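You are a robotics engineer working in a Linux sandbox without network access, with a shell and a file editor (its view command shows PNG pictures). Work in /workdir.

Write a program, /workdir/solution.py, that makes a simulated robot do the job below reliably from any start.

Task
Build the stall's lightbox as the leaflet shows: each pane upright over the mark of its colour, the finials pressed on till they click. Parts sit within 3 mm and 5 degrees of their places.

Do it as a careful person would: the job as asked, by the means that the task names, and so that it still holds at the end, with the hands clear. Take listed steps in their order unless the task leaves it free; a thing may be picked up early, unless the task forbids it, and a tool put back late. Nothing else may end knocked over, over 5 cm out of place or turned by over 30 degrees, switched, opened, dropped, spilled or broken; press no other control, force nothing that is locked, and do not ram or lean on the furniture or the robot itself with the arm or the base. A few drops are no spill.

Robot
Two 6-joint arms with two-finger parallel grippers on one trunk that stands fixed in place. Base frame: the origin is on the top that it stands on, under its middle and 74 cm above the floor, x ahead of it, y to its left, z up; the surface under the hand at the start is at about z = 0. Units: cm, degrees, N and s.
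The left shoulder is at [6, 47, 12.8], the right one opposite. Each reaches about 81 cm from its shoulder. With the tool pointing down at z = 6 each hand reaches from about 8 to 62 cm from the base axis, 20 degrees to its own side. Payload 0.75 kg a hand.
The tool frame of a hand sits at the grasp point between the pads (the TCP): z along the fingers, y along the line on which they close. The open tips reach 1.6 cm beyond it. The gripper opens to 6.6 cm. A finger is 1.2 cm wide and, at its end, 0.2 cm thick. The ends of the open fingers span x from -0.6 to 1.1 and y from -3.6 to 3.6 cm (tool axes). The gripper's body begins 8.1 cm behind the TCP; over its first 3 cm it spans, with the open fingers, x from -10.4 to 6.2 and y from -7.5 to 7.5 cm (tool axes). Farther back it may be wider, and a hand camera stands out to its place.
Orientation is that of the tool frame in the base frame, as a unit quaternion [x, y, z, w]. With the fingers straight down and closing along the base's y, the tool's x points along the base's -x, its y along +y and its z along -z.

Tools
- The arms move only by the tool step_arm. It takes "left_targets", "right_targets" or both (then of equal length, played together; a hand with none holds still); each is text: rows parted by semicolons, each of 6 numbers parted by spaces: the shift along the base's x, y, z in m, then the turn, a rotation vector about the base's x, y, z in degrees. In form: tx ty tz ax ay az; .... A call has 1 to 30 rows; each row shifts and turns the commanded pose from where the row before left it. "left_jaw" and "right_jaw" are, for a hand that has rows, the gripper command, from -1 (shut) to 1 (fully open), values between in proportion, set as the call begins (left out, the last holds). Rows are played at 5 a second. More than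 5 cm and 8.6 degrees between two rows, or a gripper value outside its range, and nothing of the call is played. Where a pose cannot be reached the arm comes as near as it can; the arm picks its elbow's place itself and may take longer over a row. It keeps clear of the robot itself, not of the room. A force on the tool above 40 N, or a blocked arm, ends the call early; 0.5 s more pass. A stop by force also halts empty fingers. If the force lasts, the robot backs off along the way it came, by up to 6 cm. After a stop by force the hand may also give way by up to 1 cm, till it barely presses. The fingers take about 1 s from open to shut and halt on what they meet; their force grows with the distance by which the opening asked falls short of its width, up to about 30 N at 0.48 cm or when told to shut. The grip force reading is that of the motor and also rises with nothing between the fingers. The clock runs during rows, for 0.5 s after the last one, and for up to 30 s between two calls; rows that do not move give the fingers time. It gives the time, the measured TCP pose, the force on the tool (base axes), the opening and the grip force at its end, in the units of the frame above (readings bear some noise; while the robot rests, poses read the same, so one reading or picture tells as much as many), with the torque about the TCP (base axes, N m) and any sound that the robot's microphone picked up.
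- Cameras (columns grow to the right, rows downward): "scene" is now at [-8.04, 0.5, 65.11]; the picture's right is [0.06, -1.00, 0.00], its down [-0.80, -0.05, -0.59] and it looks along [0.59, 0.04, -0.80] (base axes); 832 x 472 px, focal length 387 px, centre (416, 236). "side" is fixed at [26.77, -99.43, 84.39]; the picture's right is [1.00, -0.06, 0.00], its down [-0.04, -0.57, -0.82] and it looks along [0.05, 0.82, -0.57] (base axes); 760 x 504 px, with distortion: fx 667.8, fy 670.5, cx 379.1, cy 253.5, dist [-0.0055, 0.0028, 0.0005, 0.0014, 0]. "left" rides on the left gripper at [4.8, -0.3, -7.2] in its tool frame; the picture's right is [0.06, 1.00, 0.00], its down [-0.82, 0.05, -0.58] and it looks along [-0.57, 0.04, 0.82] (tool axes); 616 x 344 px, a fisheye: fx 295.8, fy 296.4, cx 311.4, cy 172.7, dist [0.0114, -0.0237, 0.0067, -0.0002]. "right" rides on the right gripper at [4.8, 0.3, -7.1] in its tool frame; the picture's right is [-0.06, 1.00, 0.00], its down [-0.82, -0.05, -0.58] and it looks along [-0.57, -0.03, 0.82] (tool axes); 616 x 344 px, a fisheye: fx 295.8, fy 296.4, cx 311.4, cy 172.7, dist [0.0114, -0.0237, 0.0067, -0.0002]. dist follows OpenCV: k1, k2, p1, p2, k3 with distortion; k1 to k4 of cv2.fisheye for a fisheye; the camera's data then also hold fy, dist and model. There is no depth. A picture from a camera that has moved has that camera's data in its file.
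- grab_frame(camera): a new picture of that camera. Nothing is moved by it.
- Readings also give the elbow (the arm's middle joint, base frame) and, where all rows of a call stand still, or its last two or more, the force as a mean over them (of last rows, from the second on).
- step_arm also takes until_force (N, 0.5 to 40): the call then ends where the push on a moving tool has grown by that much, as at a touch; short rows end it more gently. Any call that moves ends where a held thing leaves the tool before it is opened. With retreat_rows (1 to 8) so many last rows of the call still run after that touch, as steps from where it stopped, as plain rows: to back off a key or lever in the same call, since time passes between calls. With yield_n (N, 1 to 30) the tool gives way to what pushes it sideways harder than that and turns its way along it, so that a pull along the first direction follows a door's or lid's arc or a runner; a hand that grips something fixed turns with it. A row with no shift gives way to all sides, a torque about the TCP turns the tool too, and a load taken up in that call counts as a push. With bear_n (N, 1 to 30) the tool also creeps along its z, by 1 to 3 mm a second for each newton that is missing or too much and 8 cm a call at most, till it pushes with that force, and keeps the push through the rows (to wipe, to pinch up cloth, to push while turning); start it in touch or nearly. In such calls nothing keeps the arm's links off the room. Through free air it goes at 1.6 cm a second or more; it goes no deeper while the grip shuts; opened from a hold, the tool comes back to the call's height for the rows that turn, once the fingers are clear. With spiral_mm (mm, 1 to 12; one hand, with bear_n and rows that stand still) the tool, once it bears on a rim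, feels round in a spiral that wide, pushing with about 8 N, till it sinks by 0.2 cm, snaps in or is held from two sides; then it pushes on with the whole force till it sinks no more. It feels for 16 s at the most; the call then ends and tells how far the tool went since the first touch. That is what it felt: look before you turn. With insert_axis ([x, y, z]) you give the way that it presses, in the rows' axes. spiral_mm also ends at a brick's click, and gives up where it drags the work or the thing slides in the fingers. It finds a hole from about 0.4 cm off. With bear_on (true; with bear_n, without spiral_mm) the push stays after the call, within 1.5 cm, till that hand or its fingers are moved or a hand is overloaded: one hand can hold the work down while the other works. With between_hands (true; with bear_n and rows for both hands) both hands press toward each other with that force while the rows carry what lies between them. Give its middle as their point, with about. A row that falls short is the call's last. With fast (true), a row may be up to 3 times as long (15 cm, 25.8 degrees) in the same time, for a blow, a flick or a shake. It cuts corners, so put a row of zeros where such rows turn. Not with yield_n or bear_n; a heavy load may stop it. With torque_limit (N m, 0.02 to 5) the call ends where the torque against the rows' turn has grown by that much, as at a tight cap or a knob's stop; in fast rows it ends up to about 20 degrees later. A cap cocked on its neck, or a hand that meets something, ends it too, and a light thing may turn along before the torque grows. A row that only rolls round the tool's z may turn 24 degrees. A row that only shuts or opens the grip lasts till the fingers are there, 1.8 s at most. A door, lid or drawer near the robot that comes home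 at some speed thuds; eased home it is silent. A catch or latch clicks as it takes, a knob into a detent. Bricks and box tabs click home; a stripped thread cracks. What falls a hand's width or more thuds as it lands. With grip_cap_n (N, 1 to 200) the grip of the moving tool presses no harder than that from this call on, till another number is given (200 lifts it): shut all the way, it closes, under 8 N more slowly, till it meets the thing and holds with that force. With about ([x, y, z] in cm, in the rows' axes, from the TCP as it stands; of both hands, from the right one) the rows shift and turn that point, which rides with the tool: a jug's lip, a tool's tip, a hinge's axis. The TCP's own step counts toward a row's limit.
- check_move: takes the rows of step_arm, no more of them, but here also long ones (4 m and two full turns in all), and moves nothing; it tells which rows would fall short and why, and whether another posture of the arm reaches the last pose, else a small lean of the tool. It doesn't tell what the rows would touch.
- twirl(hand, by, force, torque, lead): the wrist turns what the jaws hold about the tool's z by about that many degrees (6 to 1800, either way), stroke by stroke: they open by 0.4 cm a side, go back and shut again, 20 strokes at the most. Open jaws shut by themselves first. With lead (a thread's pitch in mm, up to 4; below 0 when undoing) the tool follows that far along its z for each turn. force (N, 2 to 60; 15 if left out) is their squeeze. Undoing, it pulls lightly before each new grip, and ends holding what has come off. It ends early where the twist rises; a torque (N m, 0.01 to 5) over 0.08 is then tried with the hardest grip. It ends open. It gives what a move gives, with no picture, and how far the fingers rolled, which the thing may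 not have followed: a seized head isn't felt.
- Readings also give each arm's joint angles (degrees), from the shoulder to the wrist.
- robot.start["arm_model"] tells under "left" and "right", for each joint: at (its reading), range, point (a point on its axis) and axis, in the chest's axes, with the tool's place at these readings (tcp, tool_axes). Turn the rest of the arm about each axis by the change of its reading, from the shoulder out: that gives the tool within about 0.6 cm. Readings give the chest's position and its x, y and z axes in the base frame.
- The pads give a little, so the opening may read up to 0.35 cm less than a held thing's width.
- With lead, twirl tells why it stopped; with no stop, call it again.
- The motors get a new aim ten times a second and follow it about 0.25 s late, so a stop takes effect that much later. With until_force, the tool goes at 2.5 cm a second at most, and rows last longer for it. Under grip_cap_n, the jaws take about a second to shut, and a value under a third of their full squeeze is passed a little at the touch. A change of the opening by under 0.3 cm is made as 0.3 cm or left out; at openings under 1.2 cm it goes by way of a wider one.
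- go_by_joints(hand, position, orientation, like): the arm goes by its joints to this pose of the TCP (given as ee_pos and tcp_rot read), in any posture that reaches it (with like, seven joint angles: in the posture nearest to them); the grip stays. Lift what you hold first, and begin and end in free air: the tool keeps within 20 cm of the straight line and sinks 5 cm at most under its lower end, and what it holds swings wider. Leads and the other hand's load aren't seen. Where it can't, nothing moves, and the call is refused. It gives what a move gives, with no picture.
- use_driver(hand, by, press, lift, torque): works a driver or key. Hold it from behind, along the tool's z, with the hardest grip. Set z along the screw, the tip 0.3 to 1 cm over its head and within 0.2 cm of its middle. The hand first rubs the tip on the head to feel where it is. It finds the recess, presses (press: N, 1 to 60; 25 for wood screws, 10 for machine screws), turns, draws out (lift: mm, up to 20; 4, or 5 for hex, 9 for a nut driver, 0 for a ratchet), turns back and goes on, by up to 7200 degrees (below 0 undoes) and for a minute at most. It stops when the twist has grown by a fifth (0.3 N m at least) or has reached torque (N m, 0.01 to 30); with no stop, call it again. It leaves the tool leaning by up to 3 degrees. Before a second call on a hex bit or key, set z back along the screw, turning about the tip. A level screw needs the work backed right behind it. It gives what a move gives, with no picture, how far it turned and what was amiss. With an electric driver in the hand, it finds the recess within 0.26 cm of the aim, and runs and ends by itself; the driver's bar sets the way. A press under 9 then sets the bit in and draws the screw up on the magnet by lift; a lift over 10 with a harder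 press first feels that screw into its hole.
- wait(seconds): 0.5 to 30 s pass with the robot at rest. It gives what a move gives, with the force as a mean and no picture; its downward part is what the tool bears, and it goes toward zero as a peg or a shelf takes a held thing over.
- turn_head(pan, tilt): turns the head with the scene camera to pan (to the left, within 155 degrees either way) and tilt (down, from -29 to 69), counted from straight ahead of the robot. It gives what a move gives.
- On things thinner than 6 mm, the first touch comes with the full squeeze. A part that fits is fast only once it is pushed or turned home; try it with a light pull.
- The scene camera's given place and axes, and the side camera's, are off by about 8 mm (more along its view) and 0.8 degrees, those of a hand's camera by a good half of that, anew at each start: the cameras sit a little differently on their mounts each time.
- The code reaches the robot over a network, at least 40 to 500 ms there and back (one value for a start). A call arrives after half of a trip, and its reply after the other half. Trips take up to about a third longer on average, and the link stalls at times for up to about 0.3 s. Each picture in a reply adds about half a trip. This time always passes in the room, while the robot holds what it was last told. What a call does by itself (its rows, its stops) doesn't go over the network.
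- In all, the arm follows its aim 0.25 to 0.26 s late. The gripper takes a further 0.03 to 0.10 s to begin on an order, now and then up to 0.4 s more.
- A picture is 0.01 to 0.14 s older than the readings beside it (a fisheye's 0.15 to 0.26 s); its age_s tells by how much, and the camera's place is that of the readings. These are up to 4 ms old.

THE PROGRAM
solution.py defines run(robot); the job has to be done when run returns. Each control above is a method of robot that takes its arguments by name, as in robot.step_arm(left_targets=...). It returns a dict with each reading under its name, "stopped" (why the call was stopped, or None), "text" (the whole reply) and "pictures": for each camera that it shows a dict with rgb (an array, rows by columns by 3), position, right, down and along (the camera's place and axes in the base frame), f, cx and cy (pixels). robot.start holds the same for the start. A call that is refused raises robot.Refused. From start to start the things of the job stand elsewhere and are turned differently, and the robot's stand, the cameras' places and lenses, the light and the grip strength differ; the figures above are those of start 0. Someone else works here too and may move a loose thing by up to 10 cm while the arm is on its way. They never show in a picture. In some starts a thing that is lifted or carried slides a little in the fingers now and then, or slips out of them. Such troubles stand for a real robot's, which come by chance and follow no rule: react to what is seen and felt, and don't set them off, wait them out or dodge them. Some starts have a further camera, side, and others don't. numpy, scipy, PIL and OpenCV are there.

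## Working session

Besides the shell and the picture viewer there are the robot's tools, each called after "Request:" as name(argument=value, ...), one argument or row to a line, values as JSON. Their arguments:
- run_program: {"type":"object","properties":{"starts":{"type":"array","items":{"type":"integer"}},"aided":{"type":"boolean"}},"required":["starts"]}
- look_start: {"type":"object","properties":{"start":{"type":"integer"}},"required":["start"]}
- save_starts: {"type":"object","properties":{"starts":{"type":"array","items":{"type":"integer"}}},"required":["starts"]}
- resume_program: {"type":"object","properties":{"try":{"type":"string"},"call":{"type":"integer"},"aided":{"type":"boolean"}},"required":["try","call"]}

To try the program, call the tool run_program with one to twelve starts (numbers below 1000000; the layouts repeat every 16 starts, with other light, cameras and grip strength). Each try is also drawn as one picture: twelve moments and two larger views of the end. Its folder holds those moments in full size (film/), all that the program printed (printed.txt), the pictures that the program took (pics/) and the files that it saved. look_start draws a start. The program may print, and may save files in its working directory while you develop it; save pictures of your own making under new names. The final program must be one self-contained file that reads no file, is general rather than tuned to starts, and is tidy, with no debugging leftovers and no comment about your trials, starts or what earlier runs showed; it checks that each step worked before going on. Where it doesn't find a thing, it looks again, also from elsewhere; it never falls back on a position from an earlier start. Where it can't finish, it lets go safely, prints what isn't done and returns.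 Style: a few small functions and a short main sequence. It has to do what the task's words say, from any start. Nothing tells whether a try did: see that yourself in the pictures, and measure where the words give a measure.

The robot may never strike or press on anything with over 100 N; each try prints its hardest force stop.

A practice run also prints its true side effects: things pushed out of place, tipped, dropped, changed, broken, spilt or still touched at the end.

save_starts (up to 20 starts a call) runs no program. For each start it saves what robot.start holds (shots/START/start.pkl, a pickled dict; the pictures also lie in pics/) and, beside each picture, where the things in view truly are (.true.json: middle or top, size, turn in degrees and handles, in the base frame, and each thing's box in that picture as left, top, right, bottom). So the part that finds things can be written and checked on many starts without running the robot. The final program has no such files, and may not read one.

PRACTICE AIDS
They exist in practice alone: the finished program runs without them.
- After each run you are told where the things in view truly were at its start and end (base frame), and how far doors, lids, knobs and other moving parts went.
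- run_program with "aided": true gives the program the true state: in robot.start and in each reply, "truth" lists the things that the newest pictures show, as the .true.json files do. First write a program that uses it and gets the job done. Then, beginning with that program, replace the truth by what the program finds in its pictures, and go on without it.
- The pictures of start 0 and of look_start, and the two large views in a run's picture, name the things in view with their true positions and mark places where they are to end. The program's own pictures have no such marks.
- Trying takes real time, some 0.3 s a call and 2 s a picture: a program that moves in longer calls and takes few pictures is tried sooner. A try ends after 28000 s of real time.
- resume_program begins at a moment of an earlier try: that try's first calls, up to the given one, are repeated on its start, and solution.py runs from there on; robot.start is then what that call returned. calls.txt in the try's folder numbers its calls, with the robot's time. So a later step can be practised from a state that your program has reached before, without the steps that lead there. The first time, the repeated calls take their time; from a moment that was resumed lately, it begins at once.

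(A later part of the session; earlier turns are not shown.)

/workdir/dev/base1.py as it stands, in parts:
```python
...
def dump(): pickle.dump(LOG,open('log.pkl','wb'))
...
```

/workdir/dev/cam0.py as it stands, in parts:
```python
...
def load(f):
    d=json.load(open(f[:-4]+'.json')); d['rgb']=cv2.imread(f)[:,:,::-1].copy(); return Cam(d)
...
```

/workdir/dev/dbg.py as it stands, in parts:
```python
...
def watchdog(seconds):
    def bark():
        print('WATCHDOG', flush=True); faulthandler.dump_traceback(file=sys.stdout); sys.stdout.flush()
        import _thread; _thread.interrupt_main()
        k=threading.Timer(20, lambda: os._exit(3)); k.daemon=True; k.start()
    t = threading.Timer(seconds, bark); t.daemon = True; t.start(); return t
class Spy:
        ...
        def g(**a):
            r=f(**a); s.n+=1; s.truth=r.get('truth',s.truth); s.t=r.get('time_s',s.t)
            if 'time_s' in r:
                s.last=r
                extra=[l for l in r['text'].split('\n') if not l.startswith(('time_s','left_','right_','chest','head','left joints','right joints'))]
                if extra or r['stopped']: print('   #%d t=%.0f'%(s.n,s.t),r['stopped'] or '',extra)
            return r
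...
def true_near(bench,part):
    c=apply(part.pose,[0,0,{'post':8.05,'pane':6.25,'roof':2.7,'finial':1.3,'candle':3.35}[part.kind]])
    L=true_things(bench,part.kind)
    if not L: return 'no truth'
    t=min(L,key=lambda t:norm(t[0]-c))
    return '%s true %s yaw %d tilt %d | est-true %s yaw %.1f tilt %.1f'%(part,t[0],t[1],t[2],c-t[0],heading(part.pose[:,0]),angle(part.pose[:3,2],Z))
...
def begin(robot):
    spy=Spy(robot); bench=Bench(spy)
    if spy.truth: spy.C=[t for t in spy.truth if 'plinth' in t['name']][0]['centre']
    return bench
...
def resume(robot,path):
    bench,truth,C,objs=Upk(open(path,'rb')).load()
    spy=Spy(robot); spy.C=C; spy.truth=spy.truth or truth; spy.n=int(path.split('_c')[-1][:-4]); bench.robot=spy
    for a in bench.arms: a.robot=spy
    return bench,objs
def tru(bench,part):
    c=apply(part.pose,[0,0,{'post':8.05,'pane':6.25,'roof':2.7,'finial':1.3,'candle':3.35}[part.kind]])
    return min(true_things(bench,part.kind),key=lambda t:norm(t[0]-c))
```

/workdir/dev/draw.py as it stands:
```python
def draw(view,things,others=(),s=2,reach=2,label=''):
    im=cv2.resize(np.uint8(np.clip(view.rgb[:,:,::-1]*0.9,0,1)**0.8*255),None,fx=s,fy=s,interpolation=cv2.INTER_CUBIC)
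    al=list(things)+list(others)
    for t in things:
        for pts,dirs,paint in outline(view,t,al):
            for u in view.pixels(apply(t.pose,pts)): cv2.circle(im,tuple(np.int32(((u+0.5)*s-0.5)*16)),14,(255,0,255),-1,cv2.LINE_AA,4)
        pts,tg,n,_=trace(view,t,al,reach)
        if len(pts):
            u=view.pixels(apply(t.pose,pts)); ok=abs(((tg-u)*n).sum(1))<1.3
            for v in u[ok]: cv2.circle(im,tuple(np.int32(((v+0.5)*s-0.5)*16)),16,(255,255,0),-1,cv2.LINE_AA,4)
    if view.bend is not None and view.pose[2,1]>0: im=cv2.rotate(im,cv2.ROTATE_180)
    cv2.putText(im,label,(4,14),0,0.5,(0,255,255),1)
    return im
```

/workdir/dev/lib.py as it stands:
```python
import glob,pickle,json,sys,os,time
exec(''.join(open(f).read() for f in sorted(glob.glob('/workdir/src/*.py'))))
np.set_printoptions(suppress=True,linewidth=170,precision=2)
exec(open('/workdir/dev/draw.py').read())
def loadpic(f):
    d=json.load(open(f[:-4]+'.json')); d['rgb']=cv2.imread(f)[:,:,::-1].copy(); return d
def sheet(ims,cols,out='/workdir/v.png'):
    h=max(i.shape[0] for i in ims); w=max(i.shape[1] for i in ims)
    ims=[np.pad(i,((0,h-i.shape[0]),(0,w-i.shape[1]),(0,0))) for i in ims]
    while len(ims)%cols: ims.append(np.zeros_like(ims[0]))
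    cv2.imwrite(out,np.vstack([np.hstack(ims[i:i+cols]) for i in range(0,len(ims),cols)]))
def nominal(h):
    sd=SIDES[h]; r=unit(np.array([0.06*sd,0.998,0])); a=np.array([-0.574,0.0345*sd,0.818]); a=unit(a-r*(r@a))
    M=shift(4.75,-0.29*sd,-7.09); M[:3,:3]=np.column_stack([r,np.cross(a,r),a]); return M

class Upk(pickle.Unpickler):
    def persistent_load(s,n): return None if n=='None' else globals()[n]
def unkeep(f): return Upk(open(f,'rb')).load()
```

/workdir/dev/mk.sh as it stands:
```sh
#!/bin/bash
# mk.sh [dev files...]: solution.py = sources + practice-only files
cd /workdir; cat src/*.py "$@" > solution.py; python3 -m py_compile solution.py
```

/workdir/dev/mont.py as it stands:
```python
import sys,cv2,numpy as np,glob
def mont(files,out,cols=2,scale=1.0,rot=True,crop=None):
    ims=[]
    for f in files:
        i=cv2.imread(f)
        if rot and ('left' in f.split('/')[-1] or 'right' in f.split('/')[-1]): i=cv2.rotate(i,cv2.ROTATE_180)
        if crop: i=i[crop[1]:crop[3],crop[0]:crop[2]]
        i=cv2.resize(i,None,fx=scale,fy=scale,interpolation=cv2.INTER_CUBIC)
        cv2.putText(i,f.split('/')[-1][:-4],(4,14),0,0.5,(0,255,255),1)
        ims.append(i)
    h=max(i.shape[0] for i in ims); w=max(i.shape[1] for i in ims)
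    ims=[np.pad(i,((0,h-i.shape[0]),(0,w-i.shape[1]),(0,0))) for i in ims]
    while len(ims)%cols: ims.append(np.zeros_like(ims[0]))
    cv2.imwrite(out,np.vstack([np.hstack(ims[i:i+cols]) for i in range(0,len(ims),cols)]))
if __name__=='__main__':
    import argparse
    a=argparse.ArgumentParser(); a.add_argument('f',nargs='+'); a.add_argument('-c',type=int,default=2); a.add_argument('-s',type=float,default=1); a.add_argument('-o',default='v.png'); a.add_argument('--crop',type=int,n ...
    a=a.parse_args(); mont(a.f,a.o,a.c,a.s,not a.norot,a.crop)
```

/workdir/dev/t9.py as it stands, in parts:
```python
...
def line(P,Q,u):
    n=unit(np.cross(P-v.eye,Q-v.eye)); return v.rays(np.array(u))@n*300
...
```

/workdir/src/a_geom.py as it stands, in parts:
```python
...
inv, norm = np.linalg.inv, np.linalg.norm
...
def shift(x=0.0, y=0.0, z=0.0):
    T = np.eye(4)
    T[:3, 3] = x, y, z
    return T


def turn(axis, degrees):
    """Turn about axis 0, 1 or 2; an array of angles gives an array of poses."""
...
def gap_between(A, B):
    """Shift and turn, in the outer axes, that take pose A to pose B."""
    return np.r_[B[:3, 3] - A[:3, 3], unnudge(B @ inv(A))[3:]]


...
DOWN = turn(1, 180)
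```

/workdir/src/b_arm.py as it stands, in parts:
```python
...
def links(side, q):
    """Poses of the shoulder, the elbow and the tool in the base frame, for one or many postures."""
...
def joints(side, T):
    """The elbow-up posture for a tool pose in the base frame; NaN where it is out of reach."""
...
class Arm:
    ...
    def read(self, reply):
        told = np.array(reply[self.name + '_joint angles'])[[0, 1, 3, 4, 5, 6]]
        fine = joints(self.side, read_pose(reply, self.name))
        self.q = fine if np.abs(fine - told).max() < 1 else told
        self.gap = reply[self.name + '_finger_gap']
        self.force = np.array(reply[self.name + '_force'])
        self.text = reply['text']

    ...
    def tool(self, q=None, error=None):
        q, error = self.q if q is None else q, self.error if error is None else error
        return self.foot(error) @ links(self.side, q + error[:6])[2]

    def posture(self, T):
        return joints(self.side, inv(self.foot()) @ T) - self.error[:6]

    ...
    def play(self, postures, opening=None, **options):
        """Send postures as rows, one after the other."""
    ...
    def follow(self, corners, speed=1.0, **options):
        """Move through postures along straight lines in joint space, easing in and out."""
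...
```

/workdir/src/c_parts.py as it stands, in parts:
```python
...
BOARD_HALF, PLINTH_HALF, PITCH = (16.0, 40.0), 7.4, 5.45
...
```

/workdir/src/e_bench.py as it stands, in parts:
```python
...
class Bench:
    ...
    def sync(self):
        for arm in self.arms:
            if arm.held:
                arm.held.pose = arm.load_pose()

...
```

```bash
cd /workdir; sed -n 12,34p runs/008_start0/printed.txt | cut -c1-170; ls runs/008_start0; python3 dev/mont.py runs/008_start0/s00[5678]*.jpg -c 2 -s 0.62
```

```text
post true [ 8.5 15.   9. ] yaw 90 tilt 0 | est-true [ 0.2   0.02 -0.02] yaw 89.9 tilt 0.2 0.8229166666666666
settle  0.8 0.33/-0.42/0.9 0.06/-0.05/0.5 0.16/0.20/0.5 0.18/0.29/0.6 0.17/0.31/0.4 0.14/0.19/0.5
gap 1.72 [-0.1  0.  -0.7] post true [ 8.5 15.1  9. ] yaw 90 tilt 1 | est-true [ 0.2  -0.08 -0.02] yaw 89.9 tilt 0.2
lifted 1.72 [-0.8  0.  -1.9] post true [ 8.2 15.3 11.7] yaw 90 tilt 0 | est-true [ 0.14 -0.05  0.01] yaw 89.7 tilt 1.4
post true [ 8.2 15.3 11.8] yaw 90 tilt 0 | est-true [ 0.14 -0.05 -0.09] yaw 89.7 tilt 1.4
settle  0.6 0.46/0.11/0.5 0.28/-0.04/0.4 0.16/-0.08/0.4 0.21/0.13/0.2 0.24/0.13/0.2 0.25/0.14/0.2
post true [ 5.1  5.3 13.3] yaw 90 tilt 1 | est-true [ 0.23 -0.08  0.01] yaw 89.9 tilt 0.2
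post true [ 5.2  5.3 13.3] yaw 90 tilt 1 | est-true [ 0.4   0.79 -0.23] yaw 87.6 tilt 1.2 0.8552631578947368
post true [ 5.2  5.3 13.3] yaw 90 tilt 1 | est-true [ 0.88 -0.05 -0.27] yaw 89.7 tilt 1.0 0.9558823529411765
bias [-0.13  0.08  0.  ]
settle  0.6 0.08/-0.14/0.0 0.10/-0.13/0.2 0.10/-0.12/0.2 0.08/-0.15/0.3 0.12/-0.08/0.3
off (0, 0) (array([ 5.5,  5.4, 12.5]), 90.0, 1) [ 0.1 -0.5  0.1]
    -1 [ 0.05 -0.03 -0.61 -0.31 -0.66 -0.16] (array([ 5.5,  5.4, 11.8]), 90.0, 1) [ 1.  -2.4  7.2]
    -2 [ 0.23 -0.04 -0.59 -0.98 -1.61 -0.26] (array([ 5.6,  5.4, 11.8]), 90.0, 1) [-0.3 -0.7 12. ]
    -3 [ 0.42 -0.11 -0.62 -1.65 -2.53 -0.35] (array([ 5.7,  5.3, 11.9]), 90.0, 1) [-0.1  0.3 16.9]
settle  0.6 0.35/1.22/2.2 0.20/0.99/1.5 0.10/-0.01/0.3 0.10/-0.08/0.3 0.13/-0.11/0.4
off (0.15, 0) (array([ 5.7,  5.4, 12.6]), 90.0, 2) [ 1.2 -2.5  0.2]
    -1 [ 0.03  0.05 -0.67 -0.11 -0.09 -0.02] (array([ 5.6,  5.5, 11.8]), 90.0, 2) [ 2.3 -3.1  0.4]
    -2 [ 0.09  0.02 -0.68 -0.67 -0.67 -0.1 ] (array([ 5.7,  5.5, 11.8]), 90.0, 2) [ 1.1 -1.   5.9]
    -3 [ 0.15  0.   -0.67 -1.59 -1.61 -0.12] (array([ 5.8,  5.4, 11.8]), 90.0, 1) [ 0.1 -0.6 11.6]
settle  0.6 0.09/0.16/0.5 0.18/0.10/0.3 0.24/0.08/0.2 0.22/0.12/0.2 0.13/0.32/0.1
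off (0.3, 0) (array([ 5.8,  5.5, 12.2]), 90.0, 1) [ 1.1 -2.6  0.8]
    -1 [ 0.    0.03 -0.7   0.29  0.13 -0.31] (array([ 5.7,  5.6, 11.9]), 90.0, 1) [ 2.1 -3.1  3.1]
calls.txt
film
film.png
k001_scene_c5.pkl
k002_cal_c22.pkl
k003_post_c24.pkl
k004_insp_c42.pkl
k005_insp_c44.pkl
k006_end_c113.pkl
pics
printed.txt
s001_scene.jpg
s002_post.jpg
s003_at.jpg
s004_lifted.jpg
s005_insp.jpg
s006_insp.jpg
s007_in.jpg
s008_in.jpg
s009_end.jpg
solution.py
```

View /workdir/v.png

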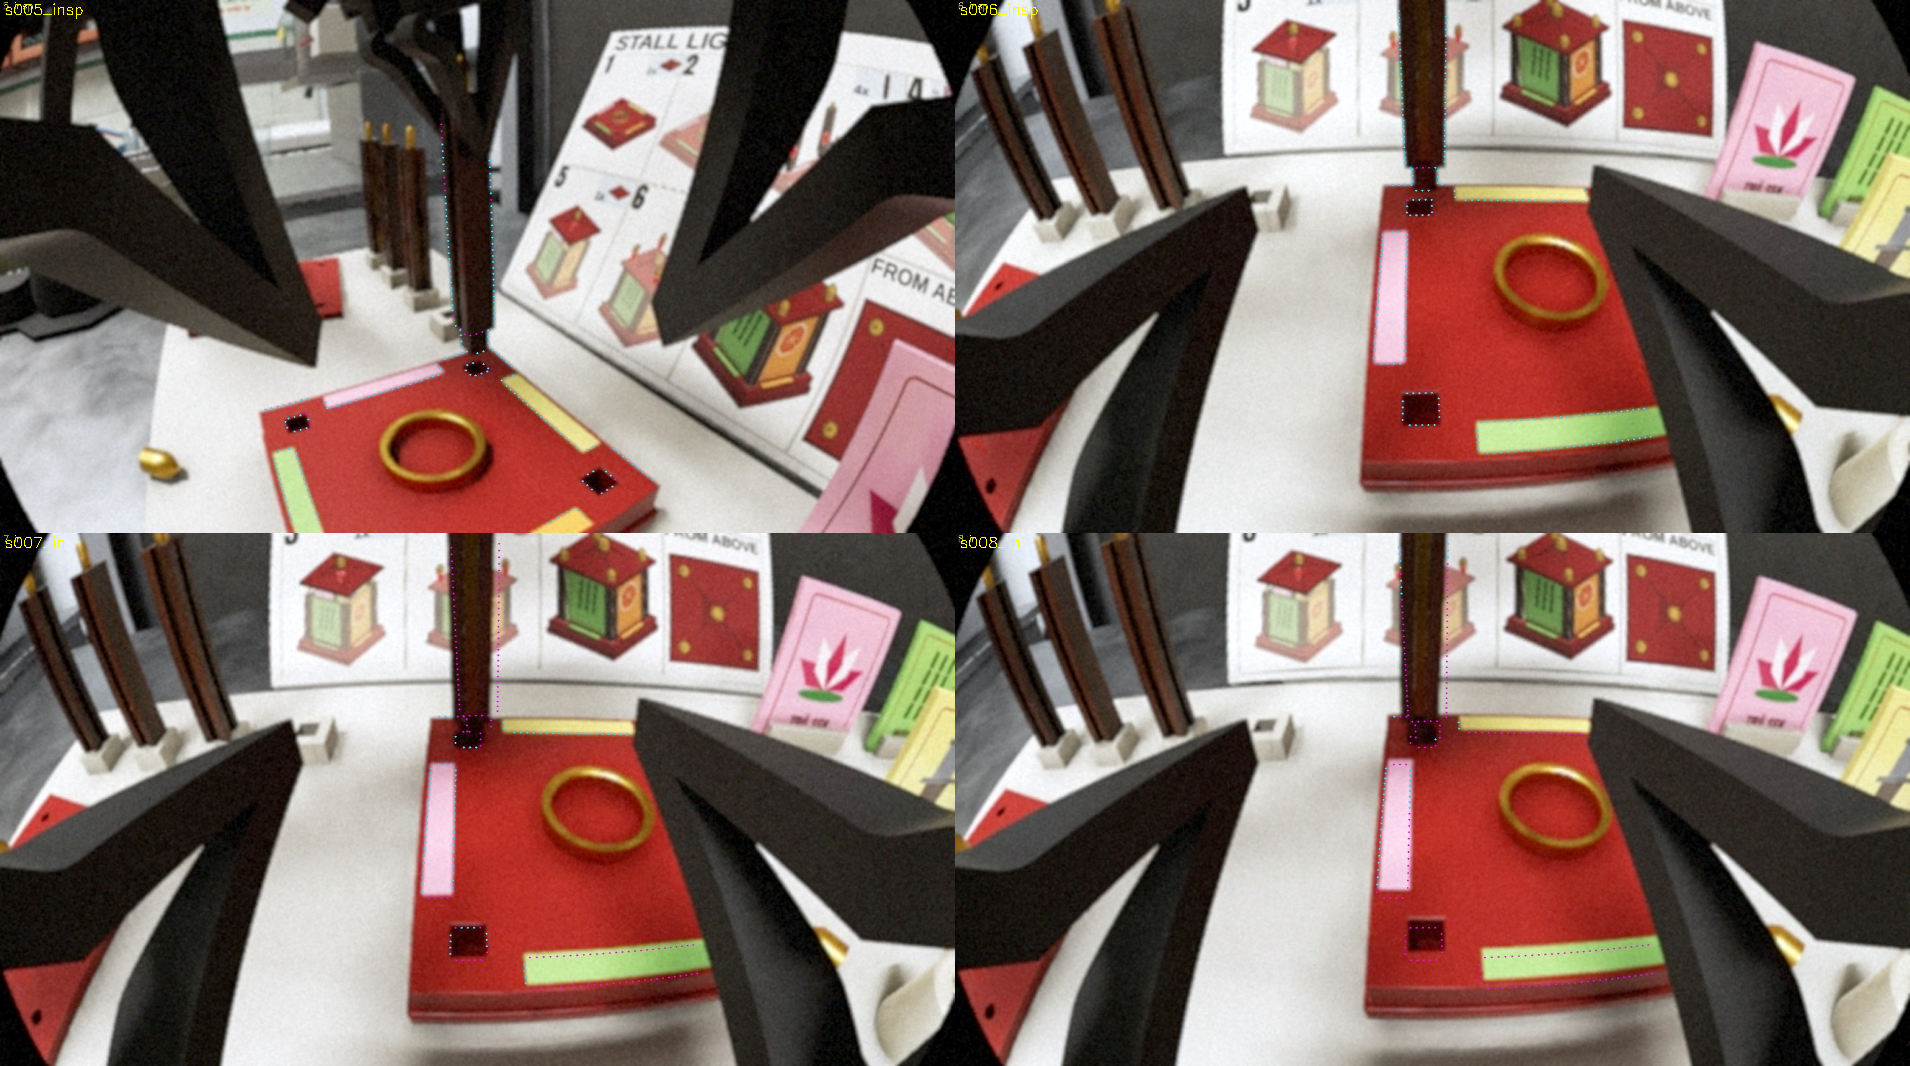

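```bash
cd /workdir; cat > dev/e4.py <<'E'
def settle(arm,T,gain=0.6,tries=3):
    goal=arm.posture(T)
    for _ in range(tries): arm.play([arm.aim+gain*(goal-arm.q)])
def resync(arm):
    T=links(arm.side,arm.q)[2]; q=arm.q.copy(); t=arm.robot.t
    r=arm.robot.go_by_joints(hand=arm.name,position=T[:3,3].tolist(),orientation=Rotation.from_matrix(T[:3,:3]).as_quat().tolist(),like=[q[0],q[1],0,q[2],q[3],q[4],q[5]])
    arm.read(r); arm.aim=q; print('resync',arm.q-q,arm.robot.t-t)
def run(robot):
    watchdog(500)
    bench,_=resume(robot,'/workdir/runs/008_start0/k005_insp_c44.pkl'); L,R=bench.arms; post=L.held
    goal=shift(PITCH,PITCH,2.4)@turn(2,90); bias=np.array([-.2,.08,0])
    for mode,off in (('A',(0.2,0)),('A',(0,0.3)),('A',(-0.25,-0.2)),('B',(0.2,0)),('B',(0,0.3)),('B',(-0.25,-0.2)),('B',(0.3,-0.3)),('A',(0.3,-0.3))):
        T=shift(*(np.r_[off,0]-bias))@shift(z=1.9)@goal@inv(L.grip)
        L.play(L.line(T,0.3,L.aim-L.q)); settle(L,T)
        print(mode,'off',off,tru(bench,post),L.force); t=L.robot.t
        if mode=='A':
            r=L.robot.step_arm(left_targets='0 0 0 0 0 0; 0 0 0 0 0 0',bear_n=8,spiral_mm=6,insert_axis=[0,0,-1]); L.read(r); L.aim=L.q.copy()
            print('   ',L.robot.t-t,gap_between(T,L.tool()),tru(bench,post),L.force)
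        else:
            lead=L.aim-L.q; k=0
            for rnd in range(5):
                qs=[]
                for i in range(10):
                    k+=1; rad=0.15+0.012*k; a=k*2*np.pi/6.5
                    qs.append(L.posture(shift(rad*np.cos(a),rad*np.sin(a),-min(1.0,0.15*k))@T)+lead)
                L.play(qs); g=gap_between(T,L.tool()); print('   ',k,g,tru(bench,post),L.force)
                if g[2]<-0.7: break
            L.play([L.posture(shift(z=-2.5)@T)+lead]*3); print('   ',L.robot.t-t,gap_between(T,L.tool()),tru(bench,post),L.force)
        L.play(L.line(shift(z=3.5)@L.tool(),0.6))
        if mode=='A': resync(L)
        bench.sync(); print('   after',true_near(bench,post),L.gap)
E
dev/mk.sh dev/draw.py dev/dbg.py dev/e4.py
```

```text
(no output)
```

Request:
resume_program(
  try="008_start0",
  call=44,
  aided=true,
)

```text
start 0: the program ran to its end; ended at 254 s after 60 calls; force stops 0; side effects: sl post3 is still touched; sl post3 does not stay where it was left; picture: runs/009_start0/film.png
truly, at the start (base frame, cm): green lightbox pane middle [46.5, -30.5, 7.1], turned -90.0 degrees; orange lightbox pane middle [35.0, -30.5, 7.1], turned -90.0 degrees; yellow lightbox pane middle [35.0, -17.0, 7.1], turned -90.0 degrees; pink lightbox pane middle [46.5, -17.0, 7.1], turned -90.0 degrees; grooved post middle [45.3, 35.0, 9.0], turned -180.0 degrees; grooved post middle [45.3, 29.0, 9.0], turned 90.0 degrees; grooved post middle [45.3, 23.0, 9.0], turned -180.0 degrees; grooved post middle [45.3, 17.0, 9.0], turned 90.0 degrees; battery candle middle [24.9, -13.4, 4.2], turned -102.0 degrees; lightbox roof middle [32.4, 33.0, 3.5], turned 78.0 degrees; brass finial middle [30.4, -8.9, 1.6], turned 132.0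 degrees; brass finial middle [22.4, 9.6, 1.6], turned 58.0 degrees; brass finial middle [28.8, -21.8, 1.6], turned 16.0 degrees; brass finial middle [30.0, -27.1, 1.6], turned -136.0 degrees; lightbox plinth middle [36.8, 2.0, 2.8], turned -90.0 degrees; lightbox board middle [36.8, 2.0, 1.5], turned -90.0 degrees
truly, at the end (base frame, cm): green lightbox pane middle [46.5, -30.5, 7.1], turned -90.0 degrees; orange lightbox pane middle [35.0, -30.5, 7.1], turned -90.0 degrees; yellow lightbox pane middle [35.0, -17.0, 7.1], turned -90.0 degrees; pink lightbox pane middle [46.5, -17.0, 7.1], turned -90.0 degrees; grooved post middle [45.3, 35.0, 9.0], turned -180.0 degrees; grooved post middle [45.3, 29.0, 9.0], turned 90.0 degrees; grooved post middle [45.3, 23.0, 9.0], turned -180.0 degrees; grooved post middle [44.3, 8.6, 10.1], turned 91.0 degrees; battery candle middle [24.9, -13.4, 4.2], turned -102.0 degrees; lightbox roof middle [32.4, 33.0, 3.5], turned 78.0 degrees; brass finial middle [30.4, -9.0, 1.6], turned 132.0 degrees; brass finial middle [22.4, 9.6, 1.6], turned 58.0 degrees; brass finial middle [28.8, -21.8, 1.6], turned 16.0 degrees; brass finial middle [30.0, -27.1, 1.6], turned -136.0 degrees; lightbox plinth middle [36.8, 2.0, 2.8], turned -90.0 degrees; lightbox board middle [36.8, 2.0, 1.5], turned -90.0 degrees
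.67 -0.39 -0.2   0.29] (array([ 6.2,  5.9, 12.4]), 92.0, 13) [ 1.2 -0.5 -1. ]
    20 [ 0.43  0.19  0.07 -1.11 -0.91  0.38] (array([ 6.7,  5.7, 13.2]), 93.0, 13) [ 1.8 -1.9  0. ]
    30 [-0.11  0.28 -0.28 -0.63 -0.44  0.36] (array([ 6.1,  5.9, 12.8]), 92.0, 13) [-1.3  2.4 -1. ]
    40 [ 0.5   0.41 -0.62 -0.53 -0.46  0.38] (array([ 6.7,  6. , 12.5]), 92.0, 13) [ 2.9 -3.9  0.3]
    50 [-0.01 -0.32  0.19 -1.12 -0.78  0.48] (array([ 6.2,  5.3, 13.3]), 93.0, 13) [-1.6  3.  -1.7]
    16.19999999999999 [ 0.16 -0.09 -1.65 -0.92 -0.67  0.02] (array([ 6.4,  5.5, 11.4]), 92.0, 13) [ 2.3 -2.4  0.4]
   after post true [ 6.1  5.7 13.9] yaw 92 tilt 12 | est-true [-0.34 -0.24 -0.75] yaw 90.3 tilt 0.4 1.7
B off (0, 0.3) (array([ 6.1,  6. , 13. ]), 92.0, 13) [ 1.9 -3.5  0.2]
    10 [-0.24  0.09 -1.07 -0.05 -0.07  0.37] (array([ 5.8,  6. , 12. ]), 92.0, 13) [ 1.6 -0.7  0.3]
    4.5 [-0.06 -0.1  -1.39 -0.93 -1.02  0.14] (array([ 6. ,  5.8, 11.7]), 92.0, 14) [-1.  -0.2  7.1]
   after post true [ 5.8  6.  13.7] yaw 92 tilt 13 | est-true [-0.43 -0.23 -0.78] yaw 90.3 tilt 0.3 1.7
B off (-0.25, -0.2) (array([ 5.8,  5.4, 12.6]), 91.0, 13) [ 1.8 -1.5  0.2]
    10 [-0.26 -0.   -1.21  0.32  0.28  0.3 ] (array([ 5.5,  5.4, 11.9]), 92.0, 13) [ 2.3 -2.8  0.4]
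    4.5 [-0.12 -0.23 -1.34 -0.45 -0.53  0.07] (array([ 5.7,  5.1, 11.8]), 92.0, 13) [0.1 0.4 6.2]
   after post true [ 5.4  5.5 14. ] yaw 92 tilt 12 | est-true [-0.32 -0.23 -0.75] yaw 90.5 tilt 0.8 1.7
B off (0.3, -0.3) (array([ 6.3,  5.2, 12.8]), 91.0, 12) [ 1.9 -2.5  0.3]
    10 [-0.07  0.35 -1.38  0.38  0.15  0.54] (array([ 6.2,  5.7, 11.7]), 92.0, 13) [ 2.3 -1.9 -1. ]
    4.5 [ 0.07  0.12 -1.85 -0.28 -0.32  0.35] (array([ 6.4,  5.4, 11.3]), 92.0, 13) [ 1.7 -1.8  1. ]
   after post true [ 6.2  5.7 13.6] yaw 92 tilt 13 | est-true [-0.43 -0.18 -0.74] yaw 90.7 tilt 1.1 1.7
A off (0.3, -0.3) (array([ 6.4,  5.3, 12.6]), 91.0, 13) [ 1.5 -1.8  0.2]
   #102 t=250 stopped in row 2 (left hand): it sank and bears again, or is held from two sides; the commanded pose is now the measured one ['the left tool went since the first touch: [0.96, 1.08, -1.93]', 'stopped in row 2 (left hand): it sank and bears again, or is held from two sides; the commanded pose is now the measured one']
    17.5 [ 1.07  1.19 -4.76 -0.19 -0.81 -0.18] (array([7.7, 6.4, 8.6]), 91.0, 19) [ 0.8 -1.6  4.3]
resync [ 0.02  0.42  0.29 -0.04 -0.12  0.04] 1.1999999999999886
   after post true [ 7.5  6.6 10.1] yaw 91 tilt 18 | est-true [-0.6  -0.1  -0.93] yaw 89.9 tilt 1.1 1.7
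```

```bash
cd /workdir; head -24 runs/009_start0/printed.txt | cut -c1-250
```

```text
A off (0.2, 0) (array([ 5.6,  5.7, 12. ]), 90.0, 0) [-2.9  3.5 -0.7]
   #49 t=112  ['the left tool went since the first touch: [-1.13, -0.5, -0.25]']
    17.900000000000006 [-0.94 -0.66 -0.76 -0.13 -1.3   1.02] (array([ 5. ,  5. , 11.9]), 92.0, 6) [1.5 0.6 8.2]
resync [-0.    0.63  0.03  0.17  0.12 -0.16] 1.1000000000000085
   after post true [ 4.1  4.6 13.5] yaw 92 tilt 6 | est-true [-0.15 -0.19 -0.3 ] yaw 91.0 tilt 1.2 1.7
A off (0, 0.3) (array([ 5.7,  6.2, 12.1]), 91.0, 6) [ 0.1  0.2 -0.9]
   #56 t=139  ['the left tool went since the first touch: [-0.64, -0.55, -0.27]']
    18.299999999999997 [-0.64 -0.35 -1.05 -0.77 -2.14  0.74] (array([ 5.3,  5.6, 11.8]), 93.0, 10) [0.7 1.3 7.7]
resync [ 0.01  0.59  0.05  0.06  0.1  -0.03] 1.200000000000017
   after post true [ 4.4  5.1 13.6] yaw 92 tilt 10 | est-true [-0.27 -0.27 -0.55] yaw 90.5 tilt 0.4 1.7
A off (-0.25, -0.2) (array([ 5.5,  5.6, 12.5]), 92.0, 9) [-1.2  2.5 -1.5]
   #63 t=166  ['the left tool went since the first touch: [-0.36, -0.54, -0.27]']
    18.30000000000001 [-0.23 -0.61 -1.32  0.11 -1.3   0.96] (array([ 5.5,  4.9, 11.8]), 93.0, 12) [-0.6  2.8  7. ]
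resync [ 0.02  0.54  0.06  0.08  0.13 -0.15] 1.1999999999999886
   after post true [ 4.7  4.5 13.5] yaw 93 tilt 12 | est-true [-0.35 -0.23 -0.77] yaw 90.7 tilt 1.5 1.72
B off (0.2, 0) (array([ 6.1,  5.7, 13. ]), 92.0, 12) [ 1.9 -1.4 -0.8]
    10 [ 0.03  0.28 -0.67 -0.39 -0.2   0.29] (array([ 6.2,  5.9, 12.4]), 92.0, 13) [ 1.2 -0.5 -1. ]
    20 [ 0.43  0.19  0.07 -1.11 -0.91  0.38] (array([ 6.7,  5.7, 13.2]), 93.0, 13) [ 1.8 -1.9  0. ]
    30 [-0.11  0.28 -0.28 -0.63 -0.44  0.36] (array([ 6.1,  5.9, 12.8]), 92.0, 13) [-1.3  2.4 -1. ]
    40 [ 0.5   0.41 -0.62 -0.53 -0.46  0.38] (array([ 6.7,  6. , 12.5]), 92.0, 13) [ 2.9 -3.9  0.3]
    50 [-0.01 -0.32  0.19 -1.12 -0.78  0.48] (array([ 6.2,  5.3, 13.3]), 93.0, 13) [-1.6  3.  -1.7]
    16.19999999999999 [ 0.16 -0.09 -1.65 -0.92 -0.67  0.02] (array([ 6.4,  5.5, 11.4]), 92.0, 13) [ 2.3 -2.4  0.4]
   after post true [ 6.1  5.7 13.9] yaw 92 tilt 12 | est-true [-0.34 -0.24 -0.75] yaw 90.3 tilt 0.4 1.7
B off (0, 0.3) (array([ 6.1,  6. , 13. ]), 92.0, 13) [ 1.9 -3.5  0.2]
```

```bash
cd /workdir; cat > dev/e5.py <<'E'
def both(bench,seqs,log):
    o={}
    for a,qs in zip(bench.arms,seqs):
        P=links(a.side,np.vstack([a.aim,qs]))[2]
        o[a.name+'_targets']='; '.join(' '.join('%.7f'%v for v in gap_between(x,y)/[100,100,100,1,1,1]) for x,y in zip(P,P[1:])); a.aim=np.array(qs[-1])
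    r=bench.robot.step_arm(**o)
    for a in bench.arms: a.read(r)
    log.append((r['time_s'],[np.array(q) for q in seqs],[a.q for a in bench.arms],[a.force for a in bench.arms]))
def run(robot):
    watchdog(600)
    bench=begin(robot); L,R=bench.arms; log=[]
    base=[joints(1,shift(40,22,30)@turn(1,-20)@DOWN),joints(-1,shift(36,-22,24)@turn(0,35)@DOWN)]
    for a,b in zip(bench.arms,base): a.follow([b])
    def go(d): both(bench,[b+np.atleast_2d(d)*np.ones(6) for b in base],log)
    for _ in range(8): go(0)
    go([[1],[2]])
    for _ in range(11): go(2)
    go([[1],[0]])
    for _ in range(11): go(0)
    for k in list(range(1,13))+list(range(11,-1,-1)): go(0.2*k)
    rng=np.random.default_rng(1); d=np.zeros(6)
    for k in range(36): d=0.7*d+np.clip(rng.normal(0,0.7,6),-1.3,1.3); go(d)
    db=np.array([.3,.9,.9,.5,.5,.5])
    for k in range(12):
        d=0.7*d+rng.normal(0,0.2,6); amp=np.linspace(1.5,0.6,8)*(-1)**np.arange(8)
        go(np.vstack([d+np.repeat(amp,1+k%2)[:,None]*db,d]))
        go(d)
    for k in range(4):
        r=bench.robot.wait(seconds=6)
        for a in bench.arms: a.read(r)
        log.append((r['time_s'],[a.aim[None] for a in bench.arms],[a.q for a in bench.arms],[a.force for a in bench.arms]))
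    pickle.dump((base,log),open('id.pkl','wb'))
E
dev/mk.sh dev/draw.py dev/dbg.py dev/e5.py
```

```text
(no output)
```

Request:
run_program(
  starts=[0,5],
  aided=true,
)

```text
start 0: the program ran to its end; ended at 194 s after 122 calls; force stops 0; side effects: none; picture: runs/010_start0/film.png
truly, at the start (base frame, cm): green lightbox pane middle [46.5, -30.5, 7.1], turned -90.0 degrees; orange lightbox pane middle [35.0, -30.5, 7.1], turned -90.0 degrees; yellow lightbox pane middle [35.0, -17.0, 7.1], turned -90.0 degrees; pink lightbox pane middle [46.5, -17.0, 7.1], turned -90.0 degrees; grooved post middle [45.3, 35.0, 9.0], turned -180.0 degrees; grooved post middle [45.3, 29.0, 9.0], turned 90.0 degrees; grooved post middle [45.3, 23.0, 9.0], turned -180.0 degrees; grooved post middle [45.3, 17.0, 9.0], turned 90.0 degrees; battery candle middle [24.9, -13.4, 4.2], turned -102.0 degrees; lightbox roof middle [32.4, 33.0, 3.5], turned 78.0 degrees; brass finial middle [30.4, -8.9, 1.6], turned 132.0 degrees; brass finial middle [22.4, 9.6, 1.6], turned 58.0 degrees; brass finial middle [28.8, -21.8, 1.6], turned 16.0 degrees; brass finial middle [30.0, -27.1, 1.6], turned -136.0 degrees; lightbox plinth middle [36.8, 2.0, 2.8], turned -90.0 degrees; lightbox board middle [36.8, 2.0, 1.5], turned -90.0 degrees
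truly, at the end (base frame, cm): green lightbox pane middle [46.5, -30.5, 7.1], turned -90.0 degrees; orange lightbox pane middle [35.0, -30.5, 7.1], turned -90.0 degrees; yellow lightbox pane middle [35.0, -17.0, 7.1], turned -90.0 degrees; pink lightbox pane middle [46.5, -17.0, 7.1], turned -90.0 degrees; grooved post middle [45.3, 35.0, 9.0], turned -180.0 degrees; grooved post middle [45.3, 29.0, 9.0], turned 90.0 degrees; grooved post middle [45.3, 23.0, 9.0], turned -180.0 degrees; grooved post middle [45.3, 17.0, 9.0], turned 90.0 degrees; battery candle middle [24.9, -13.4, 4.2], turned -102.0 degrees; lightbox roof middle [32.4, 33.0, 3.5], turned 78.0 degrees; brass finial middle [30.4, -8.9, 1.6], turned 132.0 degrees; brass finial middle [22.4, 9.6, 1.6], turned 58.0 degrees; brass finial middle [28.8, -21.8, 1.6], turned 16.0 degrees; brass finial middle [30.0, -27.1, 1.6], turned -136.0 degrees; lightbox plinth middle [36.8, 2.0, 2.8], turned -90.0 degrees; lightbox board middle [36.8, 2.0, 1.5], turned -90.0 degrees

start 5: the program ran to its end; ended at 149 s after 122 calls; force stops 0; side effects: none; picture: runs/010_start5/film.png
truly, at the start (base frame, cm): green lightbox pane middle [46.5, -25.5, 7.1], turned -90.0 degrees; orange lightbox pane middle [35.0, -25.5, 7.1], turned -90.0 degrees; yellow lightbox pane middle [35.0, -12.0, 7.1], turned -90.0 degrees; pink lightbox pane middle [46.5, -12.0, 7.1], turned -90.0 degrees; grooved post middle [45.3, 40.0, 9.0], turned -180.0 degrees; grooved post middle [45.3, 34.0, 9.0], turned 90.0 degrees; grooved post middle [45.3, 28.0, 9.0], turned -180.0 degrees; grooved post middle [45.3, 22.0, 9.0], turned 90.0 degrees; battery candle middle [23.7, 1.0, 4.2], turned -124.0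 degrees; lightbox roof middle [31.7, 33.0, 3.5], turned 32.0 degrees; brass finial middle [31.2, -6.7, 1.6], turned -105.0 degrees; brass finial middle [18.1, 0.6, 0.8], turned -13.0 degrees; brass finial middle [30.3, -23.8, 1.6], turned -52.0 degrees; brass finial middle [25.3, -20.6, 1.6], turned -149.0 degrees; lightbox plinth middle [36.8, 7.0, 2.8], turned -90.0 degrees; lightbox board middle [36.8, 7.0, 1.5], turned -90.0 degrees
truly, at the end (base frame, cm): green lightbox pane middle [46.5, -25.5, 7.1], turned -90.0 degrees; orange lightbox pane middle [35.0, -25.5, 7.1], turned -90.0 degrees; yellow lightbox pane middle [35.0, -12.0, 7.1], turned -90.0 degrees; pink lightbox pane middle [46.5, -12.0, 7.1], turned -90.0 degrees; grooved post middle [45.3, 40.0, 9.0], turned -180.0 degrees; grooved post middle [45.3, 34.0, 9.0], turned 90.0 degrees; grooved post middle [45.3, 28.0, 9.0], turned -180.0 degrees; grooved post middle [45.3, 22.0, 9.0], turned 90.0 degrees; battery candle middle [23.7, 1.0, 4.2], turned -124.0 degrees; lightbox roof middle [31.7, 33.0, 3.5], turned 32.0 degrees; brass finial middle [31.2, -6.7, 1.6], turned -105.0 degrees; brass finial middle [18.1, 0.6, 0.8], turned -13.0 degrees; brass finial middle [30.3, -23.8, 1.6], turned -52.0 degrees; brass finial middle [25.3, -20.6, 1.6], turned -149.0 degrees; lightbox plinth middle [36.8, 7.0, 2.8], turned -90.0 degrees; orange t-shirt middle [33.7, -45.8, 3.2], its own corners (two of the hem, then the upper outer ends) [[33.3, -37.9, 0.1], [34.1, -45.1, 0.1], [23.9, -50.7, 0.1], [41.4, -40.3, 0.1]], the middle of its top edge [31.4, -54.2, 0.5], 20% lying open
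```

```bash
cd /workdir; python3 -c "import matplotlib" 2>&1; cat > dev/plot.py <<'E'
import numpy as np,cv2
def panel(series,w=900,h=170,lim=None,title=''):
    im=np.full((h,w,3),255,np.uint8); xs=np.concatenate([s[0] for s in series]); ys=np.concatenate([s[1] for s in series])
    lo,hi=lim or (ys.min(),ys.max()); x0,x1=xs.min(),xs.max()
    f=lambda x,y:np.int32(np.c_[(np.array(x)-x0)/(x1-x0)*(w-10)+5,h-5-(np.array(y)-lo)/(hi-lo)*(h-10)])
    for g in np.arange(np.ceil(lo),hi+.01,1): p=f([x0,x1],[g,g]); cv2.line(im,tuple(p[0]),tuple(p[1]),(215,215,215))
    for x,y,c in series:
        p=f(x,y); cv2.polylines(im,[p],False,c,1,cv2.LINE_AA)
        for u in p: cv2.circle(im,tuple(u),1,c,-1)
    cv2.putText(im,title,(4,12),0,0.4,(0,0,0)); cv2.rectangle(im,(0,0),(w-1,h-1),(0,0,0)); return im
E
cat > dev/t13.py <<'E'
exec(open('/workdir/dev/lib.py').read()); exec(open('/workdir/dev/plot.py').read())
ims=[]
D=[pickle.load(open('runs/010_start%d/id.pkl'%s,'rb')) for s in (0,5)]
for j in range(6):
  for (base,log),a in ((D[0],0),(D[1],1)):
    n=np.arange(len(log)); aim=np.array([l[1][a][-1][j] for l in log])-base[a][j]; q=np.array([l[2][a][j] for l in log])-base[a][j]
    ims.append(panel([(n,aim,(255,0,0)),(n,q,(0,0,255))],lim=(-2,3),title='J%d'%(j+1)))
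sheet(ims,2); print(np.diff([l[0] for l in D[0][1]])[:20],np.diff([l[0] for l in D[1][1]])[:20])
E
python3 dev/t13.py
```

```text
Traceback (most recent call last):
  File "<string>", line 1, in <module>
    import matplotlib
ModuleNotFoundError: No module named 'matplotlib'
[1.1 1.2 1.1 1.1 1.1 1.1 1.1 1.4 1.1 1.2 1.1 1.1 1.2 1.  1.1 1.2 1.1 1.1 1.1 1.5] [0.8 0.7 0.8 0.8 0.7 0.8 0.7 1.1 0.8 0.7 0.8 0.7 0.8 0.7 0.8 0.8 0.7 0.8 0.8 1.1]
```

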